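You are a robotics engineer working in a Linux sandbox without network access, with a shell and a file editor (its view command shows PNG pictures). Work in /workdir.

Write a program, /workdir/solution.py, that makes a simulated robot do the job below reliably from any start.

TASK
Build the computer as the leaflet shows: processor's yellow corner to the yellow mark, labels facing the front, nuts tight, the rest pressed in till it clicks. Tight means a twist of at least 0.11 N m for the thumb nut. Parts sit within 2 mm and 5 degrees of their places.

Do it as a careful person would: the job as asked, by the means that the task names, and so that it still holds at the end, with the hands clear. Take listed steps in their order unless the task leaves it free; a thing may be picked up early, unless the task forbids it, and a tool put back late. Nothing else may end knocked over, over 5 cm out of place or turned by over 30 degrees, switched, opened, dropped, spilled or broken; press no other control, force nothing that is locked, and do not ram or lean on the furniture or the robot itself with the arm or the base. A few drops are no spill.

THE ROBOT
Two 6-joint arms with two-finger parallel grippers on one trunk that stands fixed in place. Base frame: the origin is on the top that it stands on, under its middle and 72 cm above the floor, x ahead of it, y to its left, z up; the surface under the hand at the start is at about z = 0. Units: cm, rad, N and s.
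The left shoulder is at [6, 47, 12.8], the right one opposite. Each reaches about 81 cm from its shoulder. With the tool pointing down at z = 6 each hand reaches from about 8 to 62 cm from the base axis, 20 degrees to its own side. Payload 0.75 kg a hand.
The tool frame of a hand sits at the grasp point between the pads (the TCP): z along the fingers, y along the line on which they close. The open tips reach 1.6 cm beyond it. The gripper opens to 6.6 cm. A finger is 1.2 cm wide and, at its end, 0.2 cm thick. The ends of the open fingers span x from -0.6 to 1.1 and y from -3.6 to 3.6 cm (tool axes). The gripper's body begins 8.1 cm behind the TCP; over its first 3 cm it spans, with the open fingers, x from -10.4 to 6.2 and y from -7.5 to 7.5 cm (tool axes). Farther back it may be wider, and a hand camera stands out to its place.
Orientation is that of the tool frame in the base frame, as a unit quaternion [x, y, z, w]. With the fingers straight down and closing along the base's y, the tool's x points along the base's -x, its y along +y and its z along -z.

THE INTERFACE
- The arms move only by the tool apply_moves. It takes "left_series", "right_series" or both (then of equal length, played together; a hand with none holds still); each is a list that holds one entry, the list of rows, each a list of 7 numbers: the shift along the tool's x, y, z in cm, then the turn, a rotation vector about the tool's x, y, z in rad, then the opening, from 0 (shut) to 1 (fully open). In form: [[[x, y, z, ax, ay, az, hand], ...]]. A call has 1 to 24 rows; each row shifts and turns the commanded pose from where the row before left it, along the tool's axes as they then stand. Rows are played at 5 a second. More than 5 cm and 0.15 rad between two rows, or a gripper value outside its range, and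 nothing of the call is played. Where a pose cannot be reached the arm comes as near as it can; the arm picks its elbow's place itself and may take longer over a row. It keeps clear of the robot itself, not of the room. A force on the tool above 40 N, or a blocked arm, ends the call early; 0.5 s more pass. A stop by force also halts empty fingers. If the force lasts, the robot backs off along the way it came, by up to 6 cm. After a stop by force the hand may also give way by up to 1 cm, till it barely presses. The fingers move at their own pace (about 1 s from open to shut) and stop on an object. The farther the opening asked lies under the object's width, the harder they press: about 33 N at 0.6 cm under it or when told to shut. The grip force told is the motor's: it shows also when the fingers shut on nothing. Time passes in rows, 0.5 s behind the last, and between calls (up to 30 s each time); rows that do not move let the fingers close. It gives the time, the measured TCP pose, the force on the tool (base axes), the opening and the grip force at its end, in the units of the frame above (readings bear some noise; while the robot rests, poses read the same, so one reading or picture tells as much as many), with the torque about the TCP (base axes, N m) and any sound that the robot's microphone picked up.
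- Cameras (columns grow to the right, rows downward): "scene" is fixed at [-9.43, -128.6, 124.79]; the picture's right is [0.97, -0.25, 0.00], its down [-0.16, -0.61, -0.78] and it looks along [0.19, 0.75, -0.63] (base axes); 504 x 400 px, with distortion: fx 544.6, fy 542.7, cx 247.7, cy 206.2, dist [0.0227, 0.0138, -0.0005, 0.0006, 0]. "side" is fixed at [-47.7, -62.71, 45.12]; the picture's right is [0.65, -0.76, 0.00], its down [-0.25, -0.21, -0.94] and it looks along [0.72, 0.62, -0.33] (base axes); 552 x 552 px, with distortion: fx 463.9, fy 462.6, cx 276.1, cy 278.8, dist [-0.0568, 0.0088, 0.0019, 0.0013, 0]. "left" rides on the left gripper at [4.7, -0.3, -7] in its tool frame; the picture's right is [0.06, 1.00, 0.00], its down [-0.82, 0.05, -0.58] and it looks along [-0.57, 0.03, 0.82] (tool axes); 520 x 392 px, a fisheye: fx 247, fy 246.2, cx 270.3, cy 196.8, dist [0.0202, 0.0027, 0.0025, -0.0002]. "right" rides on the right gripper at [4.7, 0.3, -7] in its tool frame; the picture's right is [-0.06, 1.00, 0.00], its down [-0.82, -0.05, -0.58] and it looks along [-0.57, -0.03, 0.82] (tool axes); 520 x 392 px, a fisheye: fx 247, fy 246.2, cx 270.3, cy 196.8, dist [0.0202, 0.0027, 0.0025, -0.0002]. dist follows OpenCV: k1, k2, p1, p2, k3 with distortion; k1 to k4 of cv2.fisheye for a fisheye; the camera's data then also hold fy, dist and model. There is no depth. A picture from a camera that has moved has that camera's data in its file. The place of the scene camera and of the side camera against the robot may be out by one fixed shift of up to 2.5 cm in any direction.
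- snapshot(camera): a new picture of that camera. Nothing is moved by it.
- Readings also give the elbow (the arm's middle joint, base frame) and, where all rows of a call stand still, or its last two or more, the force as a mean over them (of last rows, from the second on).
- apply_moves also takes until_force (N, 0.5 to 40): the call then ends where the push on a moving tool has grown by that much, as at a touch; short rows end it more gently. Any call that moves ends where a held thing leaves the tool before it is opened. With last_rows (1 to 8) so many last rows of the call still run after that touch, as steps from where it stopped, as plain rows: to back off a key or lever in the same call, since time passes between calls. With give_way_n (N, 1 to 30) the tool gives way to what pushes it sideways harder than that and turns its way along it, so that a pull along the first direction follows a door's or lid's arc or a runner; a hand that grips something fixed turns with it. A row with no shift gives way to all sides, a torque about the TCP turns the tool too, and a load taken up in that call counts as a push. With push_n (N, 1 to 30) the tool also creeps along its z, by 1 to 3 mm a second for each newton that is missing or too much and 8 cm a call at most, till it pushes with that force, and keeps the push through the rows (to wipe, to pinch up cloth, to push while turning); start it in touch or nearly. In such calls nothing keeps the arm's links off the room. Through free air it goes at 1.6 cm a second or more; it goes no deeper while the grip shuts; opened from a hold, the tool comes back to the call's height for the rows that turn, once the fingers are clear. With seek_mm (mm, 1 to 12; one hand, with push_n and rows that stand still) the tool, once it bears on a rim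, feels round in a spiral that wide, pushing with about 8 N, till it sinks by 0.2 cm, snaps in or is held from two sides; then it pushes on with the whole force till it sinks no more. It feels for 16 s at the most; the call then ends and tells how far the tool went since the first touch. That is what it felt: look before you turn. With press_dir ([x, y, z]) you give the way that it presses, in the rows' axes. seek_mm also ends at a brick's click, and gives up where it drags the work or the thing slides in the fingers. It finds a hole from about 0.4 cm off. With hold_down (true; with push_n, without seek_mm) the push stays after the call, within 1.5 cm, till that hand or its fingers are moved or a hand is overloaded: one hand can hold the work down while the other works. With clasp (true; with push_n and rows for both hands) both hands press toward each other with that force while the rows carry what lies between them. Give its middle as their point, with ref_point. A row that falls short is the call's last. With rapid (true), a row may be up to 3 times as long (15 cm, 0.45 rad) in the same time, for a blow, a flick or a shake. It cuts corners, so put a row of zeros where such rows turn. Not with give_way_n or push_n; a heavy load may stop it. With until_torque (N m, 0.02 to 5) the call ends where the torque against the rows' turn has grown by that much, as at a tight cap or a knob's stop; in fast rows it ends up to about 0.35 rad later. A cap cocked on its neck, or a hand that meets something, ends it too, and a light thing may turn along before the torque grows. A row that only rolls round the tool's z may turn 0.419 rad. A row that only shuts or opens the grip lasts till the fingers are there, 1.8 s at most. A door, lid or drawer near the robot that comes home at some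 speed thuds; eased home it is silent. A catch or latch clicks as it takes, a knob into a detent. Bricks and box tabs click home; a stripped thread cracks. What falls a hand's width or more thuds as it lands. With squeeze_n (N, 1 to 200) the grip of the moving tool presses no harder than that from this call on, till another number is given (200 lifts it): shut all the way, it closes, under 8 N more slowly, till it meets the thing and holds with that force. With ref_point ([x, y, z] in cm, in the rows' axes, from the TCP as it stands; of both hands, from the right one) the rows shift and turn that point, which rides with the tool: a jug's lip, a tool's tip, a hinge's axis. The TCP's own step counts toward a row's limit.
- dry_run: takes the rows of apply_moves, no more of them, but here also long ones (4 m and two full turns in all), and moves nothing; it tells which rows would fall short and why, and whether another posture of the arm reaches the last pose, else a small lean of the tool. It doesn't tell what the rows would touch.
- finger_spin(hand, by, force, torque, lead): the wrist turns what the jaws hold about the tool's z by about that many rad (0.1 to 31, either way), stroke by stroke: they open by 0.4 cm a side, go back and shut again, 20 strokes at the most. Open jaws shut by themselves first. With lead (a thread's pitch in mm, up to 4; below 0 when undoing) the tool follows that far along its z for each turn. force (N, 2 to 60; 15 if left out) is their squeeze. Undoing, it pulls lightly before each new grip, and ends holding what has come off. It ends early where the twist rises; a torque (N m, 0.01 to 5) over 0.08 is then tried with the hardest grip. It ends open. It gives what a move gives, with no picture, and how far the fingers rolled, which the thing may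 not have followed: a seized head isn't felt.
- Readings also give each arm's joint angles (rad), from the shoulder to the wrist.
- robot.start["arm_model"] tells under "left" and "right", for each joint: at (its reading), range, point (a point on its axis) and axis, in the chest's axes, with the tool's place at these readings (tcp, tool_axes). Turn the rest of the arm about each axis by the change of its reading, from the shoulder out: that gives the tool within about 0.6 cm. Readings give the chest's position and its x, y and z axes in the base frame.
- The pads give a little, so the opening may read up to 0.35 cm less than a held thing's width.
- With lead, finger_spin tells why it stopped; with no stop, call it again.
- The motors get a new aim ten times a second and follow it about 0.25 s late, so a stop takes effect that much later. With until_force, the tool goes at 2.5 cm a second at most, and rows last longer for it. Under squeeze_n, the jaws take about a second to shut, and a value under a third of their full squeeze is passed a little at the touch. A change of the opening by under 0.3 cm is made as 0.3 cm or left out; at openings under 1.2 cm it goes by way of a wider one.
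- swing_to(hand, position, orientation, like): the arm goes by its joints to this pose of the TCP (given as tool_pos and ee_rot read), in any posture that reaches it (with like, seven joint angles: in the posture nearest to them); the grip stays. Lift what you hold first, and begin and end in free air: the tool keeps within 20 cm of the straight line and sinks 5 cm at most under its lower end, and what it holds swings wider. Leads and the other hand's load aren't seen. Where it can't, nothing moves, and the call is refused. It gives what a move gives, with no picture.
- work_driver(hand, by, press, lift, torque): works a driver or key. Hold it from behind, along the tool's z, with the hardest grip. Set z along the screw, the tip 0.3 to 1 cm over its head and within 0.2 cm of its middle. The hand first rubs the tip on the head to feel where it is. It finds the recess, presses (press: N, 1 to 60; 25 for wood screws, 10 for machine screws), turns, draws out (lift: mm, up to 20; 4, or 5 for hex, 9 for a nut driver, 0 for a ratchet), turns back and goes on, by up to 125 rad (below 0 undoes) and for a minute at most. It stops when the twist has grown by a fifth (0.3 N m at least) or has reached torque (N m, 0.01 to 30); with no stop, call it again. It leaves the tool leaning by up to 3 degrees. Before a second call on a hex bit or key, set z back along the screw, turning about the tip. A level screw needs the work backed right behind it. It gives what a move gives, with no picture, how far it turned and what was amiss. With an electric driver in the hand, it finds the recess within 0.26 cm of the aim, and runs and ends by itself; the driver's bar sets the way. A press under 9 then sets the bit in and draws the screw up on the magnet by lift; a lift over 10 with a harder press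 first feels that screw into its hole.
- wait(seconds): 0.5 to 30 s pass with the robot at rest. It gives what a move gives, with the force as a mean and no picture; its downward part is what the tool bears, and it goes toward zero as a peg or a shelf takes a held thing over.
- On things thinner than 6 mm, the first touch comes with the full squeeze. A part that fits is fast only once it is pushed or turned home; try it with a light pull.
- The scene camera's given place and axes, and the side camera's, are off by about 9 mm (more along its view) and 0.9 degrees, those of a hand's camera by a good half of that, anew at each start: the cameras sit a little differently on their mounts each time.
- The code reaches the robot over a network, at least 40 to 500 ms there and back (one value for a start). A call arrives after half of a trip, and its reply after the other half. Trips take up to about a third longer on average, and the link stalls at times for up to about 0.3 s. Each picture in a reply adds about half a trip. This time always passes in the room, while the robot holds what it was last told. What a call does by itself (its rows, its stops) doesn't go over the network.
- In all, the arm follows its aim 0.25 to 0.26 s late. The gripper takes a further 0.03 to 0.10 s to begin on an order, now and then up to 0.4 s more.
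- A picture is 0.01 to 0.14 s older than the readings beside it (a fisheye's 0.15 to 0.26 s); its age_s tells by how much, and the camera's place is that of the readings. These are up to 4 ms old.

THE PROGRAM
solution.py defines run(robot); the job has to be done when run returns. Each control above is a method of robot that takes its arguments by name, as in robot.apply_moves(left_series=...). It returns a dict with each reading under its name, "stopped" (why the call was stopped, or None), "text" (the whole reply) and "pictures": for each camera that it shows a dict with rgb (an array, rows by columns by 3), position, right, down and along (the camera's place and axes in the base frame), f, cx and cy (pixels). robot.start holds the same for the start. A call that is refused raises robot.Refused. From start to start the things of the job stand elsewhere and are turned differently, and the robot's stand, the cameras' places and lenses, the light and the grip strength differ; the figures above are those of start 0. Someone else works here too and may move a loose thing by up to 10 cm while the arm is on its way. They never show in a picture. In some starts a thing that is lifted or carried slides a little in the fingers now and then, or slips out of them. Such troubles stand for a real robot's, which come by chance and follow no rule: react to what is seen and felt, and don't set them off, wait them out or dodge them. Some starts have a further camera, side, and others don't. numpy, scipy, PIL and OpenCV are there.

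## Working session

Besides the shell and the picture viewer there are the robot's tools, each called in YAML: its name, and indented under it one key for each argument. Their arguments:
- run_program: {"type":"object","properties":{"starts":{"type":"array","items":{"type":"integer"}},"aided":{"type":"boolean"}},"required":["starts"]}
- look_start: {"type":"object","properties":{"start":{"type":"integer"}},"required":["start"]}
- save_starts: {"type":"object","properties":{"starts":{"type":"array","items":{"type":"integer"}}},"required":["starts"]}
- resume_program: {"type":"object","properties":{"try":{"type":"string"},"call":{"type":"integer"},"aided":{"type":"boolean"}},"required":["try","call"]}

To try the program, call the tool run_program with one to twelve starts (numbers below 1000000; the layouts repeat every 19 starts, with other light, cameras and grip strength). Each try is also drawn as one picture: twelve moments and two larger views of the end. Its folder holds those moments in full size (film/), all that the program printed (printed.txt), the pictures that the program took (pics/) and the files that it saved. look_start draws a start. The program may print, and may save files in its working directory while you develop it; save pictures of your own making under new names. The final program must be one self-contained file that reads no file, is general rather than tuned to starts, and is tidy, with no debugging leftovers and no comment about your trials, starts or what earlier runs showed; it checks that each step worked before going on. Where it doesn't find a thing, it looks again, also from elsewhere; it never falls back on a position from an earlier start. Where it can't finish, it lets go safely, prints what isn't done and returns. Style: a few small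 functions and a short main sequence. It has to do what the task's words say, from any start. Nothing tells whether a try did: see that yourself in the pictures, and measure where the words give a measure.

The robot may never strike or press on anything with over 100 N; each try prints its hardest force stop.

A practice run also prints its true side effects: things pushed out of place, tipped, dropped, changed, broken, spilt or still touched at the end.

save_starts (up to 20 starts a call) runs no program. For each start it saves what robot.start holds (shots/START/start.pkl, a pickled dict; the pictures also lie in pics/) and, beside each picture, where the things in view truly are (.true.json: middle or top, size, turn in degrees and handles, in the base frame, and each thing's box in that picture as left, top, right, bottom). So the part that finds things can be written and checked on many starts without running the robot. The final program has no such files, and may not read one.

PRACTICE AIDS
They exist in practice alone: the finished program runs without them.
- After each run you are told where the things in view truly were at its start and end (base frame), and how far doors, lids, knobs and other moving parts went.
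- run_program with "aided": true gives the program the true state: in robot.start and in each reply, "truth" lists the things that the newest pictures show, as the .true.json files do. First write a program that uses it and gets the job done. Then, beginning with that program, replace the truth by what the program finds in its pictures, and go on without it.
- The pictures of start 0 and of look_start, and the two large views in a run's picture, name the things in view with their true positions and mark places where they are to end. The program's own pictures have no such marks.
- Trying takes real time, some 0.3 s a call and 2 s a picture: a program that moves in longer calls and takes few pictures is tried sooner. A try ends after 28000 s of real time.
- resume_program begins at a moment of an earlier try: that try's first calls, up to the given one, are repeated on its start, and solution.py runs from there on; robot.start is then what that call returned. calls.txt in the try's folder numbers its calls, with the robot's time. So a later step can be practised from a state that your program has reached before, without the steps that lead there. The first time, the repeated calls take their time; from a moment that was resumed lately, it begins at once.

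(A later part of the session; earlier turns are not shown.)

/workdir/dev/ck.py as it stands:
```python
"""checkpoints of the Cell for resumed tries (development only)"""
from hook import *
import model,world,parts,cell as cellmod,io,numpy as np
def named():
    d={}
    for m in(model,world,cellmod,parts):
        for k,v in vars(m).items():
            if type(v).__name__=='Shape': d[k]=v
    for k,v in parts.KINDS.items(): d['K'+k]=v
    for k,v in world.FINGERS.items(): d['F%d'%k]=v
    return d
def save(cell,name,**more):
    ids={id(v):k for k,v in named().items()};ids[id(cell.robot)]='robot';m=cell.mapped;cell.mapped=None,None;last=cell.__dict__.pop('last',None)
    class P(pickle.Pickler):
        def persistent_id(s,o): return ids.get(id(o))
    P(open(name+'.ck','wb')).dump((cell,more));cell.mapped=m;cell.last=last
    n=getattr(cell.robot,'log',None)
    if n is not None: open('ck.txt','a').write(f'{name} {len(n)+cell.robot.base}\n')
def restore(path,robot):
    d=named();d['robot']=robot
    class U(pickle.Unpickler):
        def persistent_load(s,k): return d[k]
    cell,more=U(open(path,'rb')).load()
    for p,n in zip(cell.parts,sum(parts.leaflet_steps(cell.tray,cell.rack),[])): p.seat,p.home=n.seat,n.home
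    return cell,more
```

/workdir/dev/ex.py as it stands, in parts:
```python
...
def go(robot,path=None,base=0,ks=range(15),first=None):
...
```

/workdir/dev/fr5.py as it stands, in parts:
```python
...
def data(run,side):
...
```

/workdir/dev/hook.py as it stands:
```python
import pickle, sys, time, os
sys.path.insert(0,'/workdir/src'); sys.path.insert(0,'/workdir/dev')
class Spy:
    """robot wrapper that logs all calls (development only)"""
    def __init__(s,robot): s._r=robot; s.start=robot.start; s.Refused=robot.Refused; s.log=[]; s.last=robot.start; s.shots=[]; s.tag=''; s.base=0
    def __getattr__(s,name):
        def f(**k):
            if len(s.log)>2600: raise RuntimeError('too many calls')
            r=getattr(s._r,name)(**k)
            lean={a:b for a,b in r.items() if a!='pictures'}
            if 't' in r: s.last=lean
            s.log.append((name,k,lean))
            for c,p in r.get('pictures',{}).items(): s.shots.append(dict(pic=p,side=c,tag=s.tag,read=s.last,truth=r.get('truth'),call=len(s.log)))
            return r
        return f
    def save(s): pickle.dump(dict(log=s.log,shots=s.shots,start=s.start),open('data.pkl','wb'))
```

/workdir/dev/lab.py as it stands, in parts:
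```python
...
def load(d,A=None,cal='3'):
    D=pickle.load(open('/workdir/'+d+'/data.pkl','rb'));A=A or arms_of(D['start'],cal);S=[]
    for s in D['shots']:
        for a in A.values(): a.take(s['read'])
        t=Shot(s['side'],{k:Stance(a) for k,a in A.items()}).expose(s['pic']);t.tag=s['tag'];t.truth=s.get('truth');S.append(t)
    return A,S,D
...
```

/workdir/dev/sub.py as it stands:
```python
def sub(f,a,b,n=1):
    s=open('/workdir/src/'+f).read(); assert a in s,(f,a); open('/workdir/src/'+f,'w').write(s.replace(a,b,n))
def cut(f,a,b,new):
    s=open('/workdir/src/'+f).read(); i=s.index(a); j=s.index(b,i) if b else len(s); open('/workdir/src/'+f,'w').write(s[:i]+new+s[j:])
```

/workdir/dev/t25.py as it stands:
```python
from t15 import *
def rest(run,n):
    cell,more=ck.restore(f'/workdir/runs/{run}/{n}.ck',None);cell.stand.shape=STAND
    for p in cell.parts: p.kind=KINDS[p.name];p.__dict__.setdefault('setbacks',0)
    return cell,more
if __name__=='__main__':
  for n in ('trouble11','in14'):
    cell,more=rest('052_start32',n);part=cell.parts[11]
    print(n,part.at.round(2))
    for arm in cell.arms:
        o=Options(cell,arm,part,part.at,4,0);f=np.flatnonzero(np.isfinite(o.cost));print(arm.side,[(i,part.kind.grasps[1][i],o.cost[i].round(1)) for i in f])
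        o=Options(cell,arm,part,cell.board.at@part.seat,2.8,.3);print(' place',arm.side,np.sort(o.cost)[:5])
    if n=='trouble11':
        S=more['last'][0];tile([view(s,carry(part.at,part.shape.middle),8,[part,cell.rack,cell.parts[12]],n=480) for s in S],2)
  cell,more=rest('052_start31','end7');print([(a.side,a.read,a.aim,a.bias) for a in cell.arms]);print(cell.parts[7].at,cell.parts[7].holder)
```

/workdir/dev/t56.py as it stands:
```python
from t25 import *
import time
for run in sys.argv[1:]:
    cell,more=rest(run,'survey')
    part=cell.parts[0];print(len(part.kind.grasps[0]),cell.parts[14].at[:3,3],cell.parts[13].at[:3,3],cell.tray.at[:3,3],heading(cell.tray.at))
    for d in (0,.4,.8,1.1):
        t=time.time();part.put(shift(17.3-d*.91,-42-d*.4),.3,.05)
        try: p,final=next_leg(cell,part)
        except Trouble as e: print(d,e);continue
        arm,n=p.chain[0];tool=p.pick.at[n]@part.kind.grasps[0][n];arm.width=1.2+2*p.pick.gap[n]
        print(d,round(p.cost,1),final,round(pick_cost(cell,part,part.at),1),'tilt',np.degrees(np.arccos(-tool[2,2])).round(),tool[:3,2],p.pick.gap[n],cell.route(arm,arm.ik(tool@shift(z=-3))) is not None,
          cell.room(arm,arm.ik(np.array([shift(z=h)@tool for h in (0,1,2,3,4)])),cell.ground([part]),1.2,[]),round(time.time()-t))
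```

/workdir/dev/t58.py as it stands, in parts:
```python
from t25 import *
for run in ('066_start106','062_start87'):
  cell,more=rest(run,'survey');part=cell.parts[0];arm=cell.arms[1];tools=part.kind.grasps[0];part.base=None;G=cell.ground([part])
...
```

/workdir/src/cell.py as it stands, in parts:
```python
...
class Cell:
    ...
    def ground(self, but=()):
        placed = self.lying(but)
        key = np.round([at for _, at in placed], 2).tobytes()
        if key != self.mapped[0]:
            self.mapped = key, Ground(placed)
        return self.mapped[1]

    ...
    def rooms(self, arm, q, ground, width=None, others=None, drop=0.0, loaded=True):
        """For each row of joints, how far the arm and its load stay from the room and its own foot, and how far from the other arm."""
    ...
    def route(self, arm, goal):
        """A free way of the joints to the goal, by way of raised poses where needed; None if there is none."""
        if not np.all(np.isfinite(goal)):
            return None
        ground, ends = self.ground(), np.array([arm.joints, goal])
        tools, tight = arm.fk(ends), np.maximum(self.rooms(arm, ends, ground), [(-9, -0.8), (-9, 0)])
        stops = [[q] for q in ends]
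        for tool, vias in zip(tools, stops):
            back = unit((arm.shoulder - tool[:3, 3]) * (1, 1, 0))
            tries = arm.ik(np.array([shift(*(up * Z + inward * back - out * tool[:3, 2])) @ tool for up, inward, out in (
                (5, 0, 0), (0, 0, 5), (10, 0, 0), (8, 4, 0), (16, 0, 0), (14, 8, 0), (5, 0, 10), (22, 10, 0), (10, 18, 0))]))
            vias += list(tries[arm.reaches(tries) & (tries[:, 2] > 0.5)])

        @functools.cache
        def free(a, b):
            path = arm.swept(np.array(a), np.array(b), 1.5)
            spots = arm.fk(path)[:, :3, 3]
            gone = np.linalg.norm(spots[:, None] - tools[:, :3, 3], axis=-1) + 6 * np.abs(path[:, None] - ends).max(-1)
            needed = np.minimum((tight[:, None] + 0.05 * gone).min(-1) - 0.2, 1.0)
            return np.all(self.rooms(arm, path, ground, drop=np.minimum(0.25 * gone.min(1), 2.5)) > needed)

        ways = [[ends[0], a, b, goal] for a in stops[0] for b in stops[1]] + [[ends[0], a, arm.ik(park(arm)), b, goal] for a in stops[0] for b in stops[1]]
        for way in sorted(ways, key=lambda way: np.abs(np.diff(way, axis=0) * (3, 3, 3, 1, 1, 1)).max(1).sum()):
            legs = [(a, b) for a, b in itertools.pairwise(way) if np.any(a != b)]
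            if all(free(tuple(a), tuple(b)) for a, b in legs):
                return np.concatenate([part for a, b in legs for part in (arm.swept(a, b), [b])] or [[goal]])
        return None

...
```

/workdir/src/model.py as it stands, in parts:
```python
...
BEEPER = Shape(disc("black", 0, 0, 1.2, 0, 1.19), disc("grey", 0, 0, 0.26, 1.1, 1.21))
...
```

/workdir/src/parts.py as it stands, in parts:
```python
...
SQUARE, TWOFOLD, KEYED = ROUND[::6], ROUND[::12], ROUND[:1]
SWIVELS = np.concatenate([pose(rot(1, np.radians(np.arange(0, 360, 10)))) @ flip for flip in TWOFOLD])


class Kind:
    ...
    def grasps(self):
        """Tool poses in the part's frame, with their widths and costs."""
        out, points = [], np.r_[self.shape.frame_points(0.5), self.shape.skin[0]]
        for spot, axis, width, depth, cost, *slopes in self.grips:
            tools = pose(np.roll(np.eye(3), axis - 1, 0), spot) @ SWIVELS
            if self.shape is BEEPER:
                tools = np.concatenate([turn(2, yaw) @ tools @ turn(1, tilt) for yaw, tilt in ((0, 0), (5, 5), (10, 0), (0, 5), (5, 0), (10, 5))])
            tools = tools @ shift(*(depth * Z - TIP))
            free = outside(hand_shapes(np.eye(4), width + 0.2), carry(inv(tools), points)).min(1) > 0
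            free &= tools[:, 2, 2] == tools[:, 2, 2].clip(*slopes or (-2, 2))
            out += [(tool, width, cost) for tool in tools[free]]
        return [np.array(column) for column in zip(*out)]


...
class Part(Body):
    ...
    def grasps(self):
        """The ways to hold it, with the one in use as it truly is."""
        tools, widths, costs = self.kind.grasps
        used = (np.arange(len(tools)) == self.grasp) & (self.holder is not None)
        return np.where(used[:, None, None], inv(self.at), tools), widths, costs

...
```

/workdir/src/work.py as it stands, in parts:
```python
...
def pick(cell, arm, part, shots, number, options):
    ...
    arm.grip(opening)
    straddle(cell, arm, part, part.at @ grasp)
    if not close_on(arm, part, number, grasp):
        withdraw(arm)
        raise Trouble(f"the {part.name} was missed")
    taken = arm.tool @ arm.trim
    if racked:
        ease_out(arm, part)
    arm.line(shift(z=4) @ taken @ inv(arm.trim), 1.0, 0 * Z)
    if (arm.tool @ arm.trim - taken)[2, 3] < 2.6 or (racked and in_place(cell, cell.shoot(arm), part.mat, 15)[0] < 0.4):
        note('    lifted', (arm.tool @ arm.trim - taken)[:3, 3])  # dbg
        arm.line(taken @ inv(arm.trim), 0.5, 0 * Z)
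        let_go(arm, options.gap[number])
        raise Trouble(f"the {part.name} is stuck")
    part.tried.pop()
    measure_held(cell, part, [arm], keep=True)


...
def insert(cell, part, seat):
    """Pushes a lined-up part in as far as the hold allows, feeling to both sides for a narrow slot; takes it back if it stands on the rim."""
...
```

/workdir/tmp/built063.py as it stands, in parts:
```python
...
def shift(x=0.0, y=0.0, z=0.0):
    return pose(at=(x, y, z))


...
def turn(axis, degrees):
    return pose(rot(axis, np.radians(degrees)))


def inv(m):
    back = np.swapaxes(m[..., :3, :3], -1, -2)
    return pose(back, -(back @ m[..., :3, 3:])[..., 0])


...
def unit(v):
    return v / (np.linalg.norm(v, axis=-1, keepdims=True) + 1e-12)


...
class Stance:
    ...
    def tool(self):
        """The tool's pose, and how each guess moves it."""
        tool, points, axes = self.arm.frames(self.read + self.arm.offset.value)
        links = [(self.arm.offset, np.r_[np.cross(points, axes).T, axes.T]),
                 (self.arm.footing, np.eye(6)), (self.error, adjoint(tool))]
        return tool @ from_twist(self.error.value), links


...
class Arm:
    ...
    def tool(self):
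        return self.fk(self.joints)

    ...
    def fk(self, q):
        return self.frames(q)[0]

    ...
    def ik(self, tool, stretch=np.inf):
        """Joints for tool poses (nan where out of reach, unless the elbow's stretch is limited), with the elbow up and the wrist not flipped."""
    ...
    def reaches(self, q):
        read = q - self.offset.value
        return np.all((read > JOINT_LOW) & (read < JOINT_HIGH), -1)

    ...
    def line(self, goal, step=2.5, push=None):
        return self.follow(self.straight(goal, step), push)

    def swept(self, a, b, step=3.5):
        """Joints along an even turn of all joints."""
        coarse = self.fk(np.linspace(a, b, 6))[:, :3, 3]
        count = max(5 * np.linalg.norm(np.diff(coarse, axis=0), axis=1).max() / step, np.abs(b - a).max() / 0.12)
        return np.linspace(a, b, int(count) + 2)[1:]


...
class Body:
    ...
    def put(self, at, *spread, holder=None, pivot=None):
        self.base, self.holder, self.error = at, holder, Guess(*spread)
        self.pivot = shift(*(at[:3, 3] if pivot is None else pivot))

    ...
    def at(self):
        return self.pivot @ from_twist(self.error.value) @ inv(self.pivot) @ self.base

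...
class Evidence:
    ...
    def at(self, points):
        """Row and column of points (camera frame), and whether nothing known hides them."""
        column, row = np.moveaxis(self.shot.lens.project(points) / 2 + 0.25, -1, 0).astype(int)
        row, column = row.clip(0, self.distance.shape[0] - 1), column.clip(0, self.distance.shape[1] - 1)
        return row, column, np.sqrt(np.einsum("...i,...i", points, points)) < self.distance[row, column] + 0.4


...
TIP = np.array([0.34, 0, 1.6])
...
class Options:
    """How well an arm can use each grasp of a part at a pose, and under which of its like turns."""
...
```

```bash
cd /workdir/dev; cat > t59.py <<'EOF'
from t25 import *
run='066_start106'
cell,more=rest(run,'survey');part=cell.parts[0];arm=cell.arms[1]
part.put(shift(17.3,-42),.3,.05)
o=Options(cell,arm,part,part.at,4,0);n=o.cost.argmin();tool=o.at[n]@part.kind.grasps[0][n];arm.width=2.8
print(tool, arm.joints, arm.tool[:3,3], cell.arms[0].tool[:3,3])
G=cell.ground()
for out in (0,1.6,3,5,8,13):
    q=arm.ik(tool@shift(z=-out));print(out,q,arm.reaches(q),cell.rooms(arm,q[None],G).ravel())
t=tool@shift(z=-3);back = unit((arm.shoulder - t[:3, 3]) * (1, 1, 0))
for up, inward, out in ((5, 0, 0), (0, 0, 5), (10, 0, 0), (8, 4, 0), (16, 0, 0), (14, 8, 0), (5, 0, 10), (22, 10, 0), (10, 18, 0)):
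    q=arm.ik(shift(*(up * Z + inward * back - out * t[:3, 2])) @ t);p=arm.swept(arm.ik(t),q,1.5)
    print(up,inward,out,arm.reaches(q),q,cell.rooms(arm,p,G)[0],cell.rooms(arm,p,G,drop=np.minimum(.25*np.linalg.norm(arm.fk(p)[:,:3,3]-t[:3,3],axis=1)+.25*6*np.abs(p-arm.ik(t)).max(1),2.5))[0])
print(cell.route(arm,arm.ik(t)) is not None)
EOF
python t59.py; grep -n "STAND" ../src/model.py
```

```text
[[ -0.82  -0.09  -0.57  18.43]
 [ -0.07   1.    -0.05 -41.9 ]
 [  0.57   0.    -0.82   1.83]
 [  0.     0.     0.     1.  ]] [ 0.32 -0.46  1.96  0.    1.63 -0.56] [ 27.12 -40.13  24.56] [37.87 41.57 22.09]
0 [0.26 0.05 2.48 0.1  1.22 0.1 ] True [ 0.47 36.59]
1.6 [0.25 0.03 2.44 0.1  1.29 0.11] True [ 0.5  36.32]
3 [0.25 0.01 2.4  0.09 1.34 0.11] True [ 0.5  36.56]
5 [ 0.24 -0.    2.34  0.09  1.42  0.11] True [ 0.5  37.03]
8 [ 0.23 -0.02  2.24  0.08  1.52  0.11] True [ 0.67 36.66]
13 [ 0.22 -0.01  2.07  0.07  1.68  0.11] True [ 1.5  36.37]
5 0 0 True [ 0.25 -0.12  2.33  0.09  1.54  0.13] [0.5  0.5  0.79 1.5 ] [0.5  0.5  0.5  0.52]
0 0 5 True [ 0.23 -0.02  2.24  0.08  1.52  0.11] [0.5  0.5  0.5  0.67] [0.5  0.5  0.5  0.67]
10 0 0 True [ 0.25 -0.22  2.23  0.09  1.73  0.14] [0.5  0.5  0.64 1.5  1.5  1.5  1.5  1.5 ] [0.5 0.5 0.5 0.5 1.5 1.5 1.5 1.5]
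8 4 0 True [ 0.22 -0.32  2.4   0.08  1.67  0.12] [ 0.47 -0.06 -0.21  0.06  0.6   1.05  0.6 ] [ 0.47 -0.06 -0.21  0.06  0.6   1.05  0.6 ]
16 0 0 True [ 0.25 -0.29  2.09  0.1   1.95  0.17] [0.5  0.5  0.67 0.67 1.25 1.5  1.5  1.5  1.5  1.5  1.5  1.5 ] [0.5  0.5  0.5  0.5  0.67 0.67 1.5  1.5  1.5  1.5  1.5  1.5 ]
14 8 0 True [ 0.19 -0.55  2.36  0.07  1.94  0.11] [ 0.5   0.11  0.1   0.51  1.16  1.5   1.05  0.6  -2.62 -2.12 -1.1  -0.12] [ 0.5   0.11  0.1   0.51  1.16  1.5   1.05  0.6  -5.12 -4.62 -3.6  -2.62]
5 0 10 True [ 0.22 -0.08  1.97  0.08  1.85  0.13] [0.5  0.5  0.55 0.67 0.89 1.5  1.5  1.5  1.5  1.5 ] [0.5  0.5  0.5  0.67 0.67 0.67 1.5  1.5  1.5  1.5 ]
22 10 0 False [ 0.17 -0.65  2.15  0.06  2.25  0.11] [0.5  0.5  0.95 1.44 1.5  1.5  1.5  1.5  1.5  1.5  1.5  1.5  1.5  1.5  1.5  1.5  1.5  1.5 ] [0.5  0.5  0.95 1.44 1.5  1.5  1.5  1.5  1.5  1.5  1.05 0.6  0.44 1.5  1.5  1.5  1.5  1.5 ]
10 18 0 True [ 0.   -0.95  2.67 -0.06  2.02 -0.1 ] [ 0.03 -0.99 -1.5  -1.35 -0.9  -8.09 -7.35 -6.68 -6.1  -5.59 -5.15 -4.79 -4.51 -4.31 -4.18 -4.12] [  0.03  -0.99  -1.5   -1.35  -0.9  -10.59  -9.85  -9.18  -8.6   -8.09  -7.65  -7.29  -7.01  -6.81  -6.68  -6.62]
False
52:STAND = Shape(*[prism("black", [(6 + 11.2 * np.cos(a), y + 11.2 * np.sin(a)) for a in np.radians(np.arange(22.5, 360, 45))], 0, 0.6) for y in (47, -47)],
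```

```bash
cd /workdir/dev; cat > e.py <<'EOF'
from sub import *
sub('parts.py','''            if self.shape is BEEPER:
                tools = np.concatenate([turn(2, yaw) @ tools @ turn(1, tilt) for yaw, tilt in ((0, 0), (5, 5), (10, 0), (0, 5), (5, 0), (10, 5))])
            tools = tools @ shift(*(depth * Z - TIP))
''','''            leaning = tools[(np.abs(tools[:, 2, 2] + 0.77) < 0.14) & (self.shape is BEEPER and not cost)]
            tools = np.concatenate([tools] + [turn(2, yaw) @ leaning @ turn(1, tilt) for yaw, tilt in HALF_STEPS]) @ shift(*(depth * Z - TIP))
''')
sub('parts.py','''for flip in TWOFOLD])
''','''for flip in TWOFOLD])
HALF_STEPS = ((5, 0), (10, 0), (0, 5), (5, 5), (10, 5))     # degrees: finer leaning grasps, for a small part in a tight corner
''')
sub('cell.py','''        def free(a, b):
''','''        def free(a, b, widening):
''')
sub('cell.py','''            needed = np.minimum((tight[:, None] + 0.05 * gone).min(-1) - 0.2, 1.0)
''','''            needed = np.minimum(np.minimum(tight[:, None] + 0.05 * gone, tight.clip(0.3)[:, None] + widening * gone).min(-1) - 0.2, 1.0)
''')
sub('cell.py','''        for way in sorted(ways, key=lambda way: np.abs(np.diff(way, axis=0) * (3, 3, 3, 1, 1, 1)).max(1).sum()):
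''','''        ways.sort(key=lambda way: np.abs(np.diff(way, axis=0) * (3, 3, 3, 1, 1, 1)).max(1).sum())
        for widening, way in itertools.product((0.05, 0.015), ways):
''')
sub('cell.py','free(tuple(a), tuple(b)) for','free(tuple(a), tuple(b), widening) for')
sub('work.py','''    arm.line(shift(z=4) @ taken @ inv(arm.trim), 1.0, 0 * Z)
''','''    from_foot = 1.5 * max(14.5 - np.hypot(*(middle - arm.shoulder)[:2]), 0)
    arm.line(shift(z=4) @ taken @ shift(z=-from_foot) @ inv(arm.trim), 1.0, 0 * Z)
''')
EOF
python e.py;timeout 500 python t56.py 066_start106 062_start87
```

```text
204 [ 30.8  -31.48   0.64] [ 35.39 -31.64   0.69] [ 28.5  -25.48   0.  ] -1.4761986451646643
0 3.7 False 1.6 tilt 35.0 [-0.57 -0.05 -0.82] 0.8 True [ 0.49  0.15 -0.17 -0.47 -0.71] 13
0.4 5.2 False 1.8 tilt 40.0 [-0.64 -0.06 -0.77] 0.8 True [ 0.3  -0.01 -0.42 -0.8  -1.1 ] 12
0.8 7.3 False 4.0 tilt 40.0 [-0.64 -0.06 -0.77] 0.45 True [ 0.04 -0.37 -0.78 -1.16 -1.49] 12
1.1 19.7 False 17.7 tilt 40.0 [-0.63 -0.11 -0.77] 0.8 False [-0.02 -0.48 -0.93 -1.35 -1.74] 13
204 [ 30.91 -31.62   0.65] [ 35.55 -31.64   0.65] [ 28.59 -25.54   0.  ] -1.539825969279267
0 2.8 False 1.6 tilt 35.0 [-0.57 -0.05 -0.82] 0.8 True [ 0.5   0.16 -0.15 -0.45 -0.69] 12
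0.4 4.4 False 1.8 tilt 35.0 [-0.57 -0.05 -0.82] 0.8 True [ 0.12 -0.21 -0.52 -0.83 -1.07] 12
0.8 7.2 False 3.9 tilt 40.0 [-0.64 -0.06 -0.77] 0.8 True [ 0.04 -0.36 -0.76 -1.14 -1.46] 12
1.1 19.7 False 17.6 tilt 40.0 [-0.63 -0.11 -0.77] 0.8 True [-0.01 -0.47 -0.91 -1.33 -1.71] 10
```

```bash
cd /workdir; cat > solution.py <<'EOF'
import sys; sys.path.insert(0,'/workdir/dev')
from ex import *
def run(robot):
    ks=[]
    def first(r,cell,more):
        b=cell.parts[0]
        ks.extend([0] if b.base is None or np.hypot(b.at[0,3]-17.3,b.at[1,3]+42)<3 else [11,12]);print(ks)
    go(robot,ks=ks,first=first)
EOF
```

```text
(no output)
```

run_program:
  starts: [125,144,163,142]

```text
start 125: the program ran to its end; ended at 363 s after 158 calls; force stops 0; side effects: none; picture: runs/069_start125/film.png
truly, at the start (base frame, cm): processor middle [21.2, -18.5, 1.5], turned -11.0 degrees; heat sink middle [43.5, -27.0, 1.8], turned -63.0 degrees; thumb nut middle [27.3, -15.7, 1.5], turned -37.0 degrees; thumb nut middle [27.2, -20.2, 2.6], turned -91.0 degrees; thumb nut middle [27.1, -23.7, 2.6], turned -91.0 degrees; thumb nut middle [27.0, -27.2, 2.6], turned -91.0 degrees; cooling fan middle [10.3, 5.2, 0.8], turned -104.0 degrees; memory stick middle [31.7, 32.9, 2.3], turned -27.0 degrees; memory stick middle [29.7, 28.9, 2.3], turned -27.0 degrees; graphics card middle [36.2, 42.0, 4.1], turned -117.0 degrees; network card middle [30.8, 39.9, 2.9], turned -94.0 degrees; disk drive middle [30.9, -31.3, 5.6], turned -91.0 degrees; disk drive middle [35.5, -31.4, 5.6], turned -91.0 degrees; coin cell middle [21.0, -23.3, 1.5], turned -91.0 degrees; beeper middle [17.3, -42.0, 0.6], turned -127.0 degrees; mainboard frame middle [33.8, 4.0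, 2.5], turned -90.0 degrees
truly, at the end (base frame, cm): processor middle [21.2, -18.5, 1.5], turned -11.0 degrees; heat sink middle [43.5, -27.0, 1.8], turned -63.0 degrees; thumb nut middle [27.3, -15.7, 1.5], turned -37.0 degrees; thumb nut middle [27.2, -20.2, 2.6], turned -91.0 degrees; thumb nut middle [27.1, -23.7, 2.6], turned -91.0 degrees; thumb nut middle [27.0, -27.2, 2.6], turned -91.0 degrees; cooling fan middle [10.3, 5.2, 0.8], turned -104.0 degrees; memory stick middle [31.7, 32.9, 2.3], turned -27.0 degrees; memory stick middle [29.7, 28.9, 2.3], turned -27.0 degrees; graphics card middle [36.2, 42.0, 4.1], turned -117.0 degrees; network card middle [30.8, 39.9, 2.9], turned -94.0 degrees; disk drive middle [30.9, -31.3, 5.6], turned -91.0 degrees; disk drive middle [35.5, -31.4, 5.6], turned -91.0 degrees; coin cell middle [21.0, -23.3, 1.5], turned -91.0 degrees; beeper middle [25.8, 13.7, 2.6], turned 171.0 degrees; card holder middle [32.9, 35.4, 1.3], turned -117.0 degrees
unseen []
[0]
real 282

start 144: the program ran to its end; ended at 404 s after 185 calls; force stops 0; side effects: none; picture: runs/069_start144/film.png
truly, at the start (base frame, cm): processor middle [21.2, -18.5, 1.5], turned -11.0 degrees; heat sink middle [43.5, -27.0, 1.8], turned -63.0 degrees; thumb nut middle [27.3, -15.7, 1.5], turned -37.0 degrees; thumb nut middle [27.2, -20.2, 2.6], turned -91.0 degrees; thumb nut middle [27.1, -23.7, 2.6], turned -91.0 degrees; thumb nut middle [27.0, -27.2, 2.6], turned -91.0 degrees; cooling fan middle [10.3, 5.2, 0.8], turned -104.0 degrees; memory stick middle [31.7, 32.9, 2.3], turned -27.0 degrees; memory stick middle [29.7, 28.9, 2.3], turned -27.0 degrees; graphics card middle [36.2, 42.0, 4.1], turned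 -117.0 degrees; network card middle [30.8, 39.9, 2.9], turned -94.0 degrees; disk drive middle [30.9, -31.3, 5.6], turned -91.0 degrees; disk drive middle [35.5, -31.4, 5.6], turned -91.0 degrees; coin cell middle [21.0, -23.3, 1.5], turned -91.0 degrees; beeper middle [17.3, -42.0, 0.6], turned -127.0 degrees; mainboard frame middle [33.8, 4.0, 2.5], turned -90.0 degrees
truly, at the end (base frame, cm): processor middle [21.2, -18.5, 1.5], turned -11.0 degrees; heat sink middle [43.5, -27.0, 1.8], turned -63.0 degrees; thumb nut middle [27.3, -15.7, 1.5], turned -37.0 degrees; thumb nut middle [27.2, -20.2, 2.6], turned -91.0 degrees; thumb nut middle [27.1, -23.7, 2.6], turned -91.0 degrees; thumb nut middle [27.0, -27.2, 2.6], turned -91.0 degrees; cooling fan middle [10.3, 5.2, 0.8], turned -104.0 degrees; memory stick middle [31.7, 32.9, 2.3], turned -27.0 degrees; memory stick middle [29.7, 28.9, 2.3], turned -27.0 degrees; graphics card middle [36.2, 42.0, 4.1], turned -117.0 degrees; network card middle [30.8, 39.9, 2.9], turned -94.0 degrees; disk drive middle [30.9, -31.3, 5.6], turned -91.0 degrees; disk drive middle [35.5, -31.4, 5.6], turned -91.0 degrees; coin cell middle [21.0, -23.3, 1.5], turned -91.0 degrees; beeper middle [25.8, 13.7, 2.6], turned -8.0 degrees; card holder middle [32.9, 35.4, 1.3], turned -117.0 degrees
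unseen []
[0]
real 301

start 163: the program ran to its end; ended at 417 s after 193 calls; force stops 0; side effects: none; picture: runs/069_start163/film.png
truly, at the start (base frame, cm): processor middle [21.2, -18.5, 1.5], turned -11.0 degrees; heat sink middle [43.5, -27.0, 1.8], turned -63.0 degrees; thumb nut middle [27.3, -15.7, 1.5], turned -37.0 degrees; thumb nut middle [27.2, -20.2, 2.6], turned -91.0 degrees; thumb nut middle [27.1, -23.7, 2.6], turned -91.0 degrees; thumb nut middle [27.0, -27.2, 2.6], turned -91.0 degrees; cooling fan middle [10.3, 5.2, 0.8], turned -104.0 degrees; memory stick middle [31.7, 32.9, 2.3], turned -27.0 degrees; memory stick middle [29.7, 28.9, 2.3], turned -27.0 degrees; graphics card middle [36.2, 42.0, 4.1], turned -117.0 degrees; network card middle [30.8, 40.0, 2.9], turned -94.0 degrees; disk drive middle [30.9, -31.3, 5.6], turned -91.0 degrees; disk drive middle [35.5, -31.4, 5.6], turned -91.0 degrees; coin cell middle [21.0, -23.3, 1.5], turned -91.0 degrees; beeper middle [17.3, -42.0, 0.6], turned -127.0 degrees; parts holder middle [28.5, -25.2, 1.3], turned -91.0 degrees
truly, at the end (base frame, cm): processor middle [21.2, -18.5, 1.5], turned -11.0 degrees; heat sink middle [43.5, -27.0, 1.8], turned -63.0 degrees; thumb nut middle [27.3, -15.7, 1.5], turned -37.0 degrees; thumb nut middle [27.2, -20.2, 2.6], turned -91.0 degrees; thumb nut middle [27.1, -23.7, 2.6], turned -91.0 degrees; thumb nut middle [27.0, -27.2, 2.6], turned -91.0 degrees; cooling fan middle [10.3, 5.2, 0.8], turned -104.0 degrees; memory stick middle [31.7, 32.9, 2.3], turned -27.0 degrees; memory stick middle [29.7, 28.9, 2.3], turned -27.0 degrees; graphics card middle [36.2, 42.0, 4.1], turned -117.0 degrees; network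 card middle [30.8, 40.0, 2.9], turned -94.0 degrees; disk drive middle [30.9, -31.3, 5.6], turned -91.0 degrees; disk drive middle [35.5, -31.4, 5.6], turned -91.0 degrees; coin cell middle [21.0, -23.3, 1.5], turned -91.0 degrees; beeper middle [25.8, 13.7, 2.6], turned 158.0 degrees; card holder middle [32.9, 35.4, 1.3], turned -117.0 degrees
unseen []
[0]
real 319

start 142: the program ran to its end; ended at 563 s after 279 calls; force stops 0; side effects: none; picture: runs/069_start142/film.png
truly, at the start (base frame, cm): processor middle [27.2, -24.0, 1.5], turned -9.0 degrees; heat sink middle [11.2, -28.2, 1.7], turned -90.0 degrees; thumb nut middle [33.1, -21.8, 2.6], turned -89.0 degrees; thumb nut middle [33.2, -25.3, 2.6], turned -89.0 degrees; thumb nut middle [33.3, -28.8, 2.6], turned -89.0 degrees; thumb nut middle [33.4, -32.3, 2.6], turned -89.0 degrees; cooling fan middle [46.6, -39.1, 1.2], turned -88.0 degrees; memory stick middle [33.5, 35.2, 2.3], turned 33.0 degrees; memory stick middle [36.0, 31.4, 2.3], turned 33.0 degrees; graphics card middle [28.0, 43.7, 4.1], turned -57.0 degrees; network card middle [47.1, 5.5, 0.4], turned 88.0 degrees; disk drive middle [37.5, -36.2, 5.6], turned -89.0 degrees; disk drive middle [42.1, -36.1, 5.6], turned -89.0 degrees; coin cell middle [27.2, -28.8, 1.5], turned -89.0 degrees; beeper middle [15.1, 0.1, 0.6], turned -128.0 degrees; mainboard frame middle [33.8, 4.0, 2.5], turned -90.0 degrees
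truly, at the end (base frame, cm): processor middle [27.2, -24.0, 1.5], turned -9.0 degrees; heat sink middle [11.2, -28.2, 1.7], turned -90.0 degrees; thumb nut middle [33.1, -21.8, 2.6], turned -89.0 degrees; thumb nut middle [33.2, -25.3, 2.6], turned -89.0 degrees; thumb nut middle [33.3, -28.8, 2.6], turned -89.0 degrees; thumb nut middle [33.4, -32.3, 2.6], turned -89.0 degrees; cooling fan middle [46.6, -39.1, 1.2], turned -88.0 degrees; memory stick middle [33.6, 35.1, 2.3], turned 33.0 degrees; memory stick middle [36.0, 31.4, 2.3], turned 33.0 degrees; graphics card middle [35.6, 15.0, 5.8], turned -90.0 degrees; network card middle [39.3, 18.5, 5.5], turned -90.0 degrees; disk drive middle [37.5, -36.2, 5.6], turned -89.0 degrees; disk drive middle [42.1, -36.1, 5.6], turned -89.0 degrees; coin cell middle [27.2, -28.8, 1.5], turned -89.0 degrees; beeper middle [15.1, 0.1, 0.6], turned -128.0 degrees; card holder middle [32.1, 37.5, 1.3], turned -57.0 degrees
unseen []
[11, 12]
network card: trying again, as the network card lies too tightly
real 386
```

```bash
cd /workdir; cat runs/069_start142/log.txt | cut -c1-330 | tail -50; cat runs/069_start125/log.txt | cut -c1-250 | tail -25; ls runs/069_start142/film
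```

```text
    merits [945, 847]
    refined ['190/211', '194/210']
!! the network card lies too tightly ['', '']
@trouble11 91
    merits [1159, 1160]
    refined ['231/260', '254/300']
graphics card l 0.3 tilt 10 
    refined ['229/261', '255/300', '307/310']
    straddle 4.0 [ 0.07 -0.02 -0.13]    carrier rack 33 0.91
    held 251 257 [0.48 0.73 4.02] [0.12 0.01 0.  ]
    carrier board 811 0.63
  lined 3 [-0.   -0.02  0.09] [-0.1  0.  -0.3]
@over12 145
    entered [-0.    0.    0.59]  0N [-0.01  0.    0.52]    4N [-0.05  0.02  0.2 ]    4N [-0.02  0.02  0.1 ]    8N [-0.01  0.02 -0.02] CLICK 
@let12 153
@in12 153
    merits [819, 681]
    refined ['215/219', '96/109']
    drag [2.12 2.12 0.  ] 1.8913976656954514 0.3966724112301956 [ 0.09 -0.15 -0.98]
  0N [-0.03 -0.02  0.5 ]    0N [-0.06 -0.01  0.36]    0N [-0.06 -0.01  0.26]    4N [-0.06 -0.02  0.13]    4N [-0.04 -0.04  0.12]  
    dragged [-0.87 -0.96  0.12] [-10.9, 6.4, 7.8]
    merits [901, 774]
    refined ['169/176', '179/208']
network card lrl 21.9 tilt 10 
    refined ['168/175', '145/175', '257/294']
    straddle 0.32 [0.27 0.05 0.13]    held 232 277 [1.45 0.64 2.81] [ 0.69 -0.07 -0.26]
    POP
    ## off left [-2.02 -0.09 -0.59] [-36.33   6.94  -7.15  -6.51  16.48  11.61]
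    held 315 412 [-2.12 -0.62  3.17] [ 0.42 -0.   -0.42]
    held 272 417 [ 0.09 -0.    3.73] [-0.19  0.01  0.3 ]
    carrier board 867 0.54
  lined 1 [ 0.    0.01 -0.02] [-0.2  0.1 -0. ]
@over11 265
    entered [-0.02 -0.11  0.67]  0N [-0.02 -0.1   0.66]    4N [-0.02 -0.07  0.67]    8N [-0.03 -0.06  0.66]    12N [-0.16  0.05  0.19]    12N [-0.15  0.03  0.18]    16N [-0.14  0.03  0.1 ] CLICK 
@let11 275
@in11 275
    merits [13, 31, 44]
    refined ['41/42', '30/33']
    dot [0.9 0.3] [ 0. -0.  1.]
beeper r 2.8 tilt 35 relay
    refined ['41/42', '30/33', '41/42']
    straddle 0.31 [-0.02  0.02 -0.02]    held 27 28 [-0.01  0.2   0.57] [ 0.26  0.01 -0.  ]
    refined ['28/29', '39/40']
    dot [0.97 0.3 ] [0. 0. 1.]
beeper l 0.4 tilt 0 
    refined ['29/30', '39/40', '38/39']
    straddle 0.53 [ 0.04  0.02 -0.04]    held 26 32 [-0.    0.02  0.54] [ 1.17  0.01 -0.  ]
    held 20 37 [-0.  -0.   0.5] [ 1.71  0.03 -0.  ]
    carrier board 648 0.74
    held 19 38 [-0.   -0.02  0.47] [ 1.87  0.06 -0.01]
  lined 1 [-0.01  0.05  0.02] [-0.  -0.   0.1]
@over0 148
    entered [0.16 0.   0.07]  0N [0.16 0.   0.06]    4N [0.17 0.05 0.03] CLICK 
@let0 154
@in0 154
00_0s.png
01_31s.png
02_58s.png
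03_75s.png
04_103s.png
05_136s.png
06_174s.png
07_259s.png
08_324s.png
09_389s.png
10_482s.png
11_563s.png
```

View /workdir/runs/069_start142/film.png

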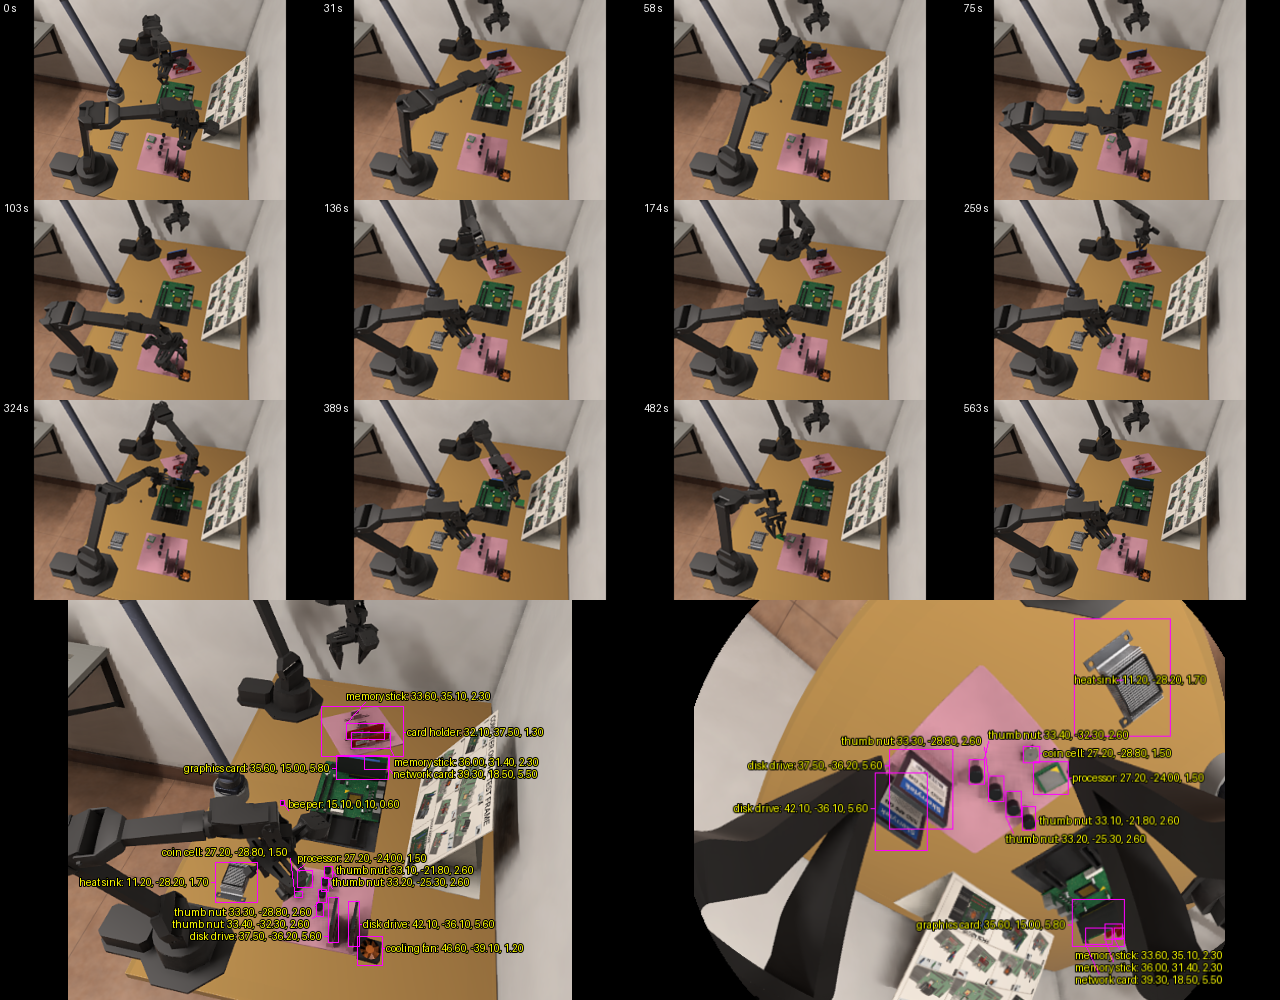

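```bash
cd /workdir/dev; cat t14.py t25.py; grep -n -i "pop" ../runs/069_start142/calls.txt | head; python t14.py 069_start142 185 215 2>&1 | cut -c1-220 | tail -40
```

```text
from lab import *
np.set_printoptions(linewidth=250,suppress=True,precision=2)
D=pickle.load(open('/workdir/runs/'+sys.argv[1]+'/data.pkl','rb'));a,b=map(int,sys.argv[2:4]);s=sys.argv[4]
for i in range(a,b):
    n,k,r=D['log'][i-1]
    if 't' not in r: continue
    rows=np.array(k.get(s+'_series',[[[0]*7]])[0]);J=np.array(r[s+'_joint angles'])
    print(i,len(rows),rows.sum(0)[[0,1,2,5]],''.join(a[0] for a in k if 'series' not in a),np.array(r[s+'_tool_pos']),(J[[1,3,5]]*1e3).round().astype(int),np.array(r[s+'_contact_force']).round().astype(int),r[s+'_wrist_torque'][2],r[s+'_grip_width'],(r['stopped'] or '')[14:60])
from t15 import *
def rest(run,n):
    cell,more=ck.restore(f'/workdir/runs/{run}/{n}.ck',None);cell.stand.shape=STAND
    for p in cell.parts: p.kind=KINDS[p.name];p.__dict__.setdefault('setbacks',0)
    return cell,more
if __name__=='__main__':
  for n in ('trouble11','in14'):
    cell,more=rest('052_start32',n);part=cell.parts[11]
    print(n,part.at.round(2))
    for arm in cell.arms:
        o=Options(cell,arm,part,part.at,4,0);f=np.flatnonzero(np.isfinite(o.cost));print(arm.side,[(i,part.kind.grasps[1][i],o.cost[i].round(1)) for i in f])
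        o=Options(cell,arm,part,cell.board.at@part.seat,2.8,.3);print(' place',arm.side,np.sort(o.cost)[:5])
    if n=='trouble11':
        S=more['last'][0];tile([view(s,carry(part.at,part.shape.middle),8,[part,cell.rack,cell.parts[12]],n=480) for s in S],2)
  cell,more=rest('052_start31','end7');print([(a.side,a.read,a.aim,a.bias) for a in cell.arms]);print(cell.parts[7].at,cell.parts[7].holder)
Traceback (most recent call last):
  File "/workdir/dev/t14.py", line 3, in <module>
    D=pickle.load(open('/workdir/runs/'+sys.argv[1]+'/data.pkl','rb'));a,b=map(int,sys.argv[2:4]);s=sys.argv[4]
                                                                                                    ~~~~~~~~^^^
IndexError: list index out of range
```

```bash
cd /workdir/dev; python t14.py 069_start142 190 225 left 2>&1 | cut -c1-200; python - <<'EOF'
import pickle
D=pickle.load(open('/workdir/runs/069_start142/data.pkl','rb'))
for i,(n,k,r) in enumerate(D['log']):
    if 'heard' in r.get('text',''): print(i+1,[l for l in r['text'].splitlines() if 'heard' in l])
EOF
```

```text
190 2 [0.06 0.06 1.31 0.  ]  [48.39  5.58  3.09] [ 965  679 1438] [ 4 -3  7] -0.09 6.55 
191 2 [-0.38 -0.13 -0.17  0.01]  [48.47  5.66  2.85] [ 972  672 1442] [-10  10   2] 0.04 6.57 
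192 2 [-0.14 -0.45  0.25  0.01]  [48.47  5.65  2.82] [ 972  674 1440] [12 -8  8] -0.09 6.54 
193 2 [-0.28 -0.41 -0.32  0.  ]  [48.47  5.71  2.73] [ 970  679 1436] [ 22 -15   6] 0.01 6.5 
194 2 [-0.55 -0.21 -0.38  0.02]  [48.24  5.47  3.27] [ 974  654 1461] [-15  17  -1] -0.04 6.54 
195 2 [ 0.17 -0.24  0.83 -0.01]  [48.35  5.45  3.  ] [ 970  670 1442] [-6 12  2] 0.08 6.48 
196 2 [-0.01 -0.26  0.23  0.01]  [48.34  5.45  3.  ] [ 967  677 1435] [ 23 -13  11] 0.02 6.46 
197 3 [-0.08  0.21 -0.73 -0.  ]  [47.83  5.24  2.77] [ 969  681 1442] [3 3 1] 0.05 5.47 
198 5 [-0.78 -0.65 -3.42  0.02]  [45.96  3.72  6.4 ] [ 983  531 1595] [-18  17  -3] 0.08 5.47 
199 1 [0 0 0 0] s [45.97  3.72  6.4 ] [ 984  531 1597] [-11  10   1] 0.04 5.47 
201 24 [  7.86 -19.37   2.21  -2.29]  [20.08 -3.28 15.  ] [ 688 1098 1623] [ 12 -17  -3] -0.3 5.47 
202 8 [ 3.22  2.57  3.25 -0.76]  [15.44 -4.37 17.36] [ 661 1223 1613] [  7 -10  -4] 0.08 5.47 
203 1 [0 0 0 0]  [15.44 -4.36 17.38] [ 660 1223 1613] [  7 -11  -4] 0.14 5.47 
204 1 [0 0 0 0]  [15.4  -4.34 17.5 ] [ 658 1225 1613] [ 6 -9 -3] 0.05 5.47 
205 1 [0 0 0 0]  [15.39 -4.33 17.6 ] [ 656 1227 1613] [ 4 -8 -2] 0.04 5.47 
206 1 [0 0 0 0]  [15.39 -4.32 17.62] [ 654 1227 1613] [ 4 -7 -3] 0.02 5.47 
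207 1 [0 0 0 0] s [15.39 -4.32 17.64] [ 654 1227 1613] [ 4 -6 -2] 0.03 5.47 
210 1 [0 0 0 0]  [15.38 -4.3  17.66] [ 654 1227 1613] [ 2 -6 -2] 0.05 5.47 
211 1 [0 0 0 0]  [15.37 -4.29 17.68] [ 654 1227 1614] [ 3 -6 -3] -0.01 5.47 
212 1 [0 0 0 0]  [15.37 -4.29 17.69] [ 653 1227 1614] [ 3 -5 -3] 0.03 5.47 
213 1 [0 0 0 0]  [15.37 -4.29 17.71] [ 653 1227 1614] [ 2 -5 -2] 0.0 5.47 
214 1 [0 0 0 0] s [15.34 -4.31 17.72] [ 653 1227 1614] [ 3 -5 -2] 0.03 5.47 
217 1 [0 0 0 0]  [15.34 -4.3  17.74] [ 653 1227 1614] [ 4 -5 -2] 0.01 5.47 
218 1 [0 0 0 0]  [15.33 -4.3  17.76] [ 653 1227 1614] [ 2 -5 -2] 0.0 5.47 
219 1 [0 0 0 0]  [15.33 -4.3  17.77] [ 651 1227 1614] [ 2 -4 -2] 0.0 5.47 
220 1 [0 0 0 0]  [15.36 -4.29 17.77] [ 651 1227 1614] [ 2 -4 -2] -0.01 5.47 
221 1 [0 0 0 0]  [15.35 -4.29 17.81] [ 651 1227 1614] [ 2 -5 -2] 0.06 5.47 
222 3 [-0.17 -0.33  0.27 -0.  ]  [15.34 -4.3  17.82] [ 651 1227 1614] [ 1 -1  1] -0.22 6.58 
223 4 [ 0.07  0.08 -3.48  0.01]  [18.02 -3.34 19.32] [ 663 1154 1688] [-8 12 -2] 0.34 6.58 
224 1 [0 0 0 0] s [18.03 -3.34 19.32] [ 663 1152 1688] [-9 10 -1] 0.32 6.58 
150 ['heard: snap']
201 ['heard: pop']
272 ['heard: snap']
```

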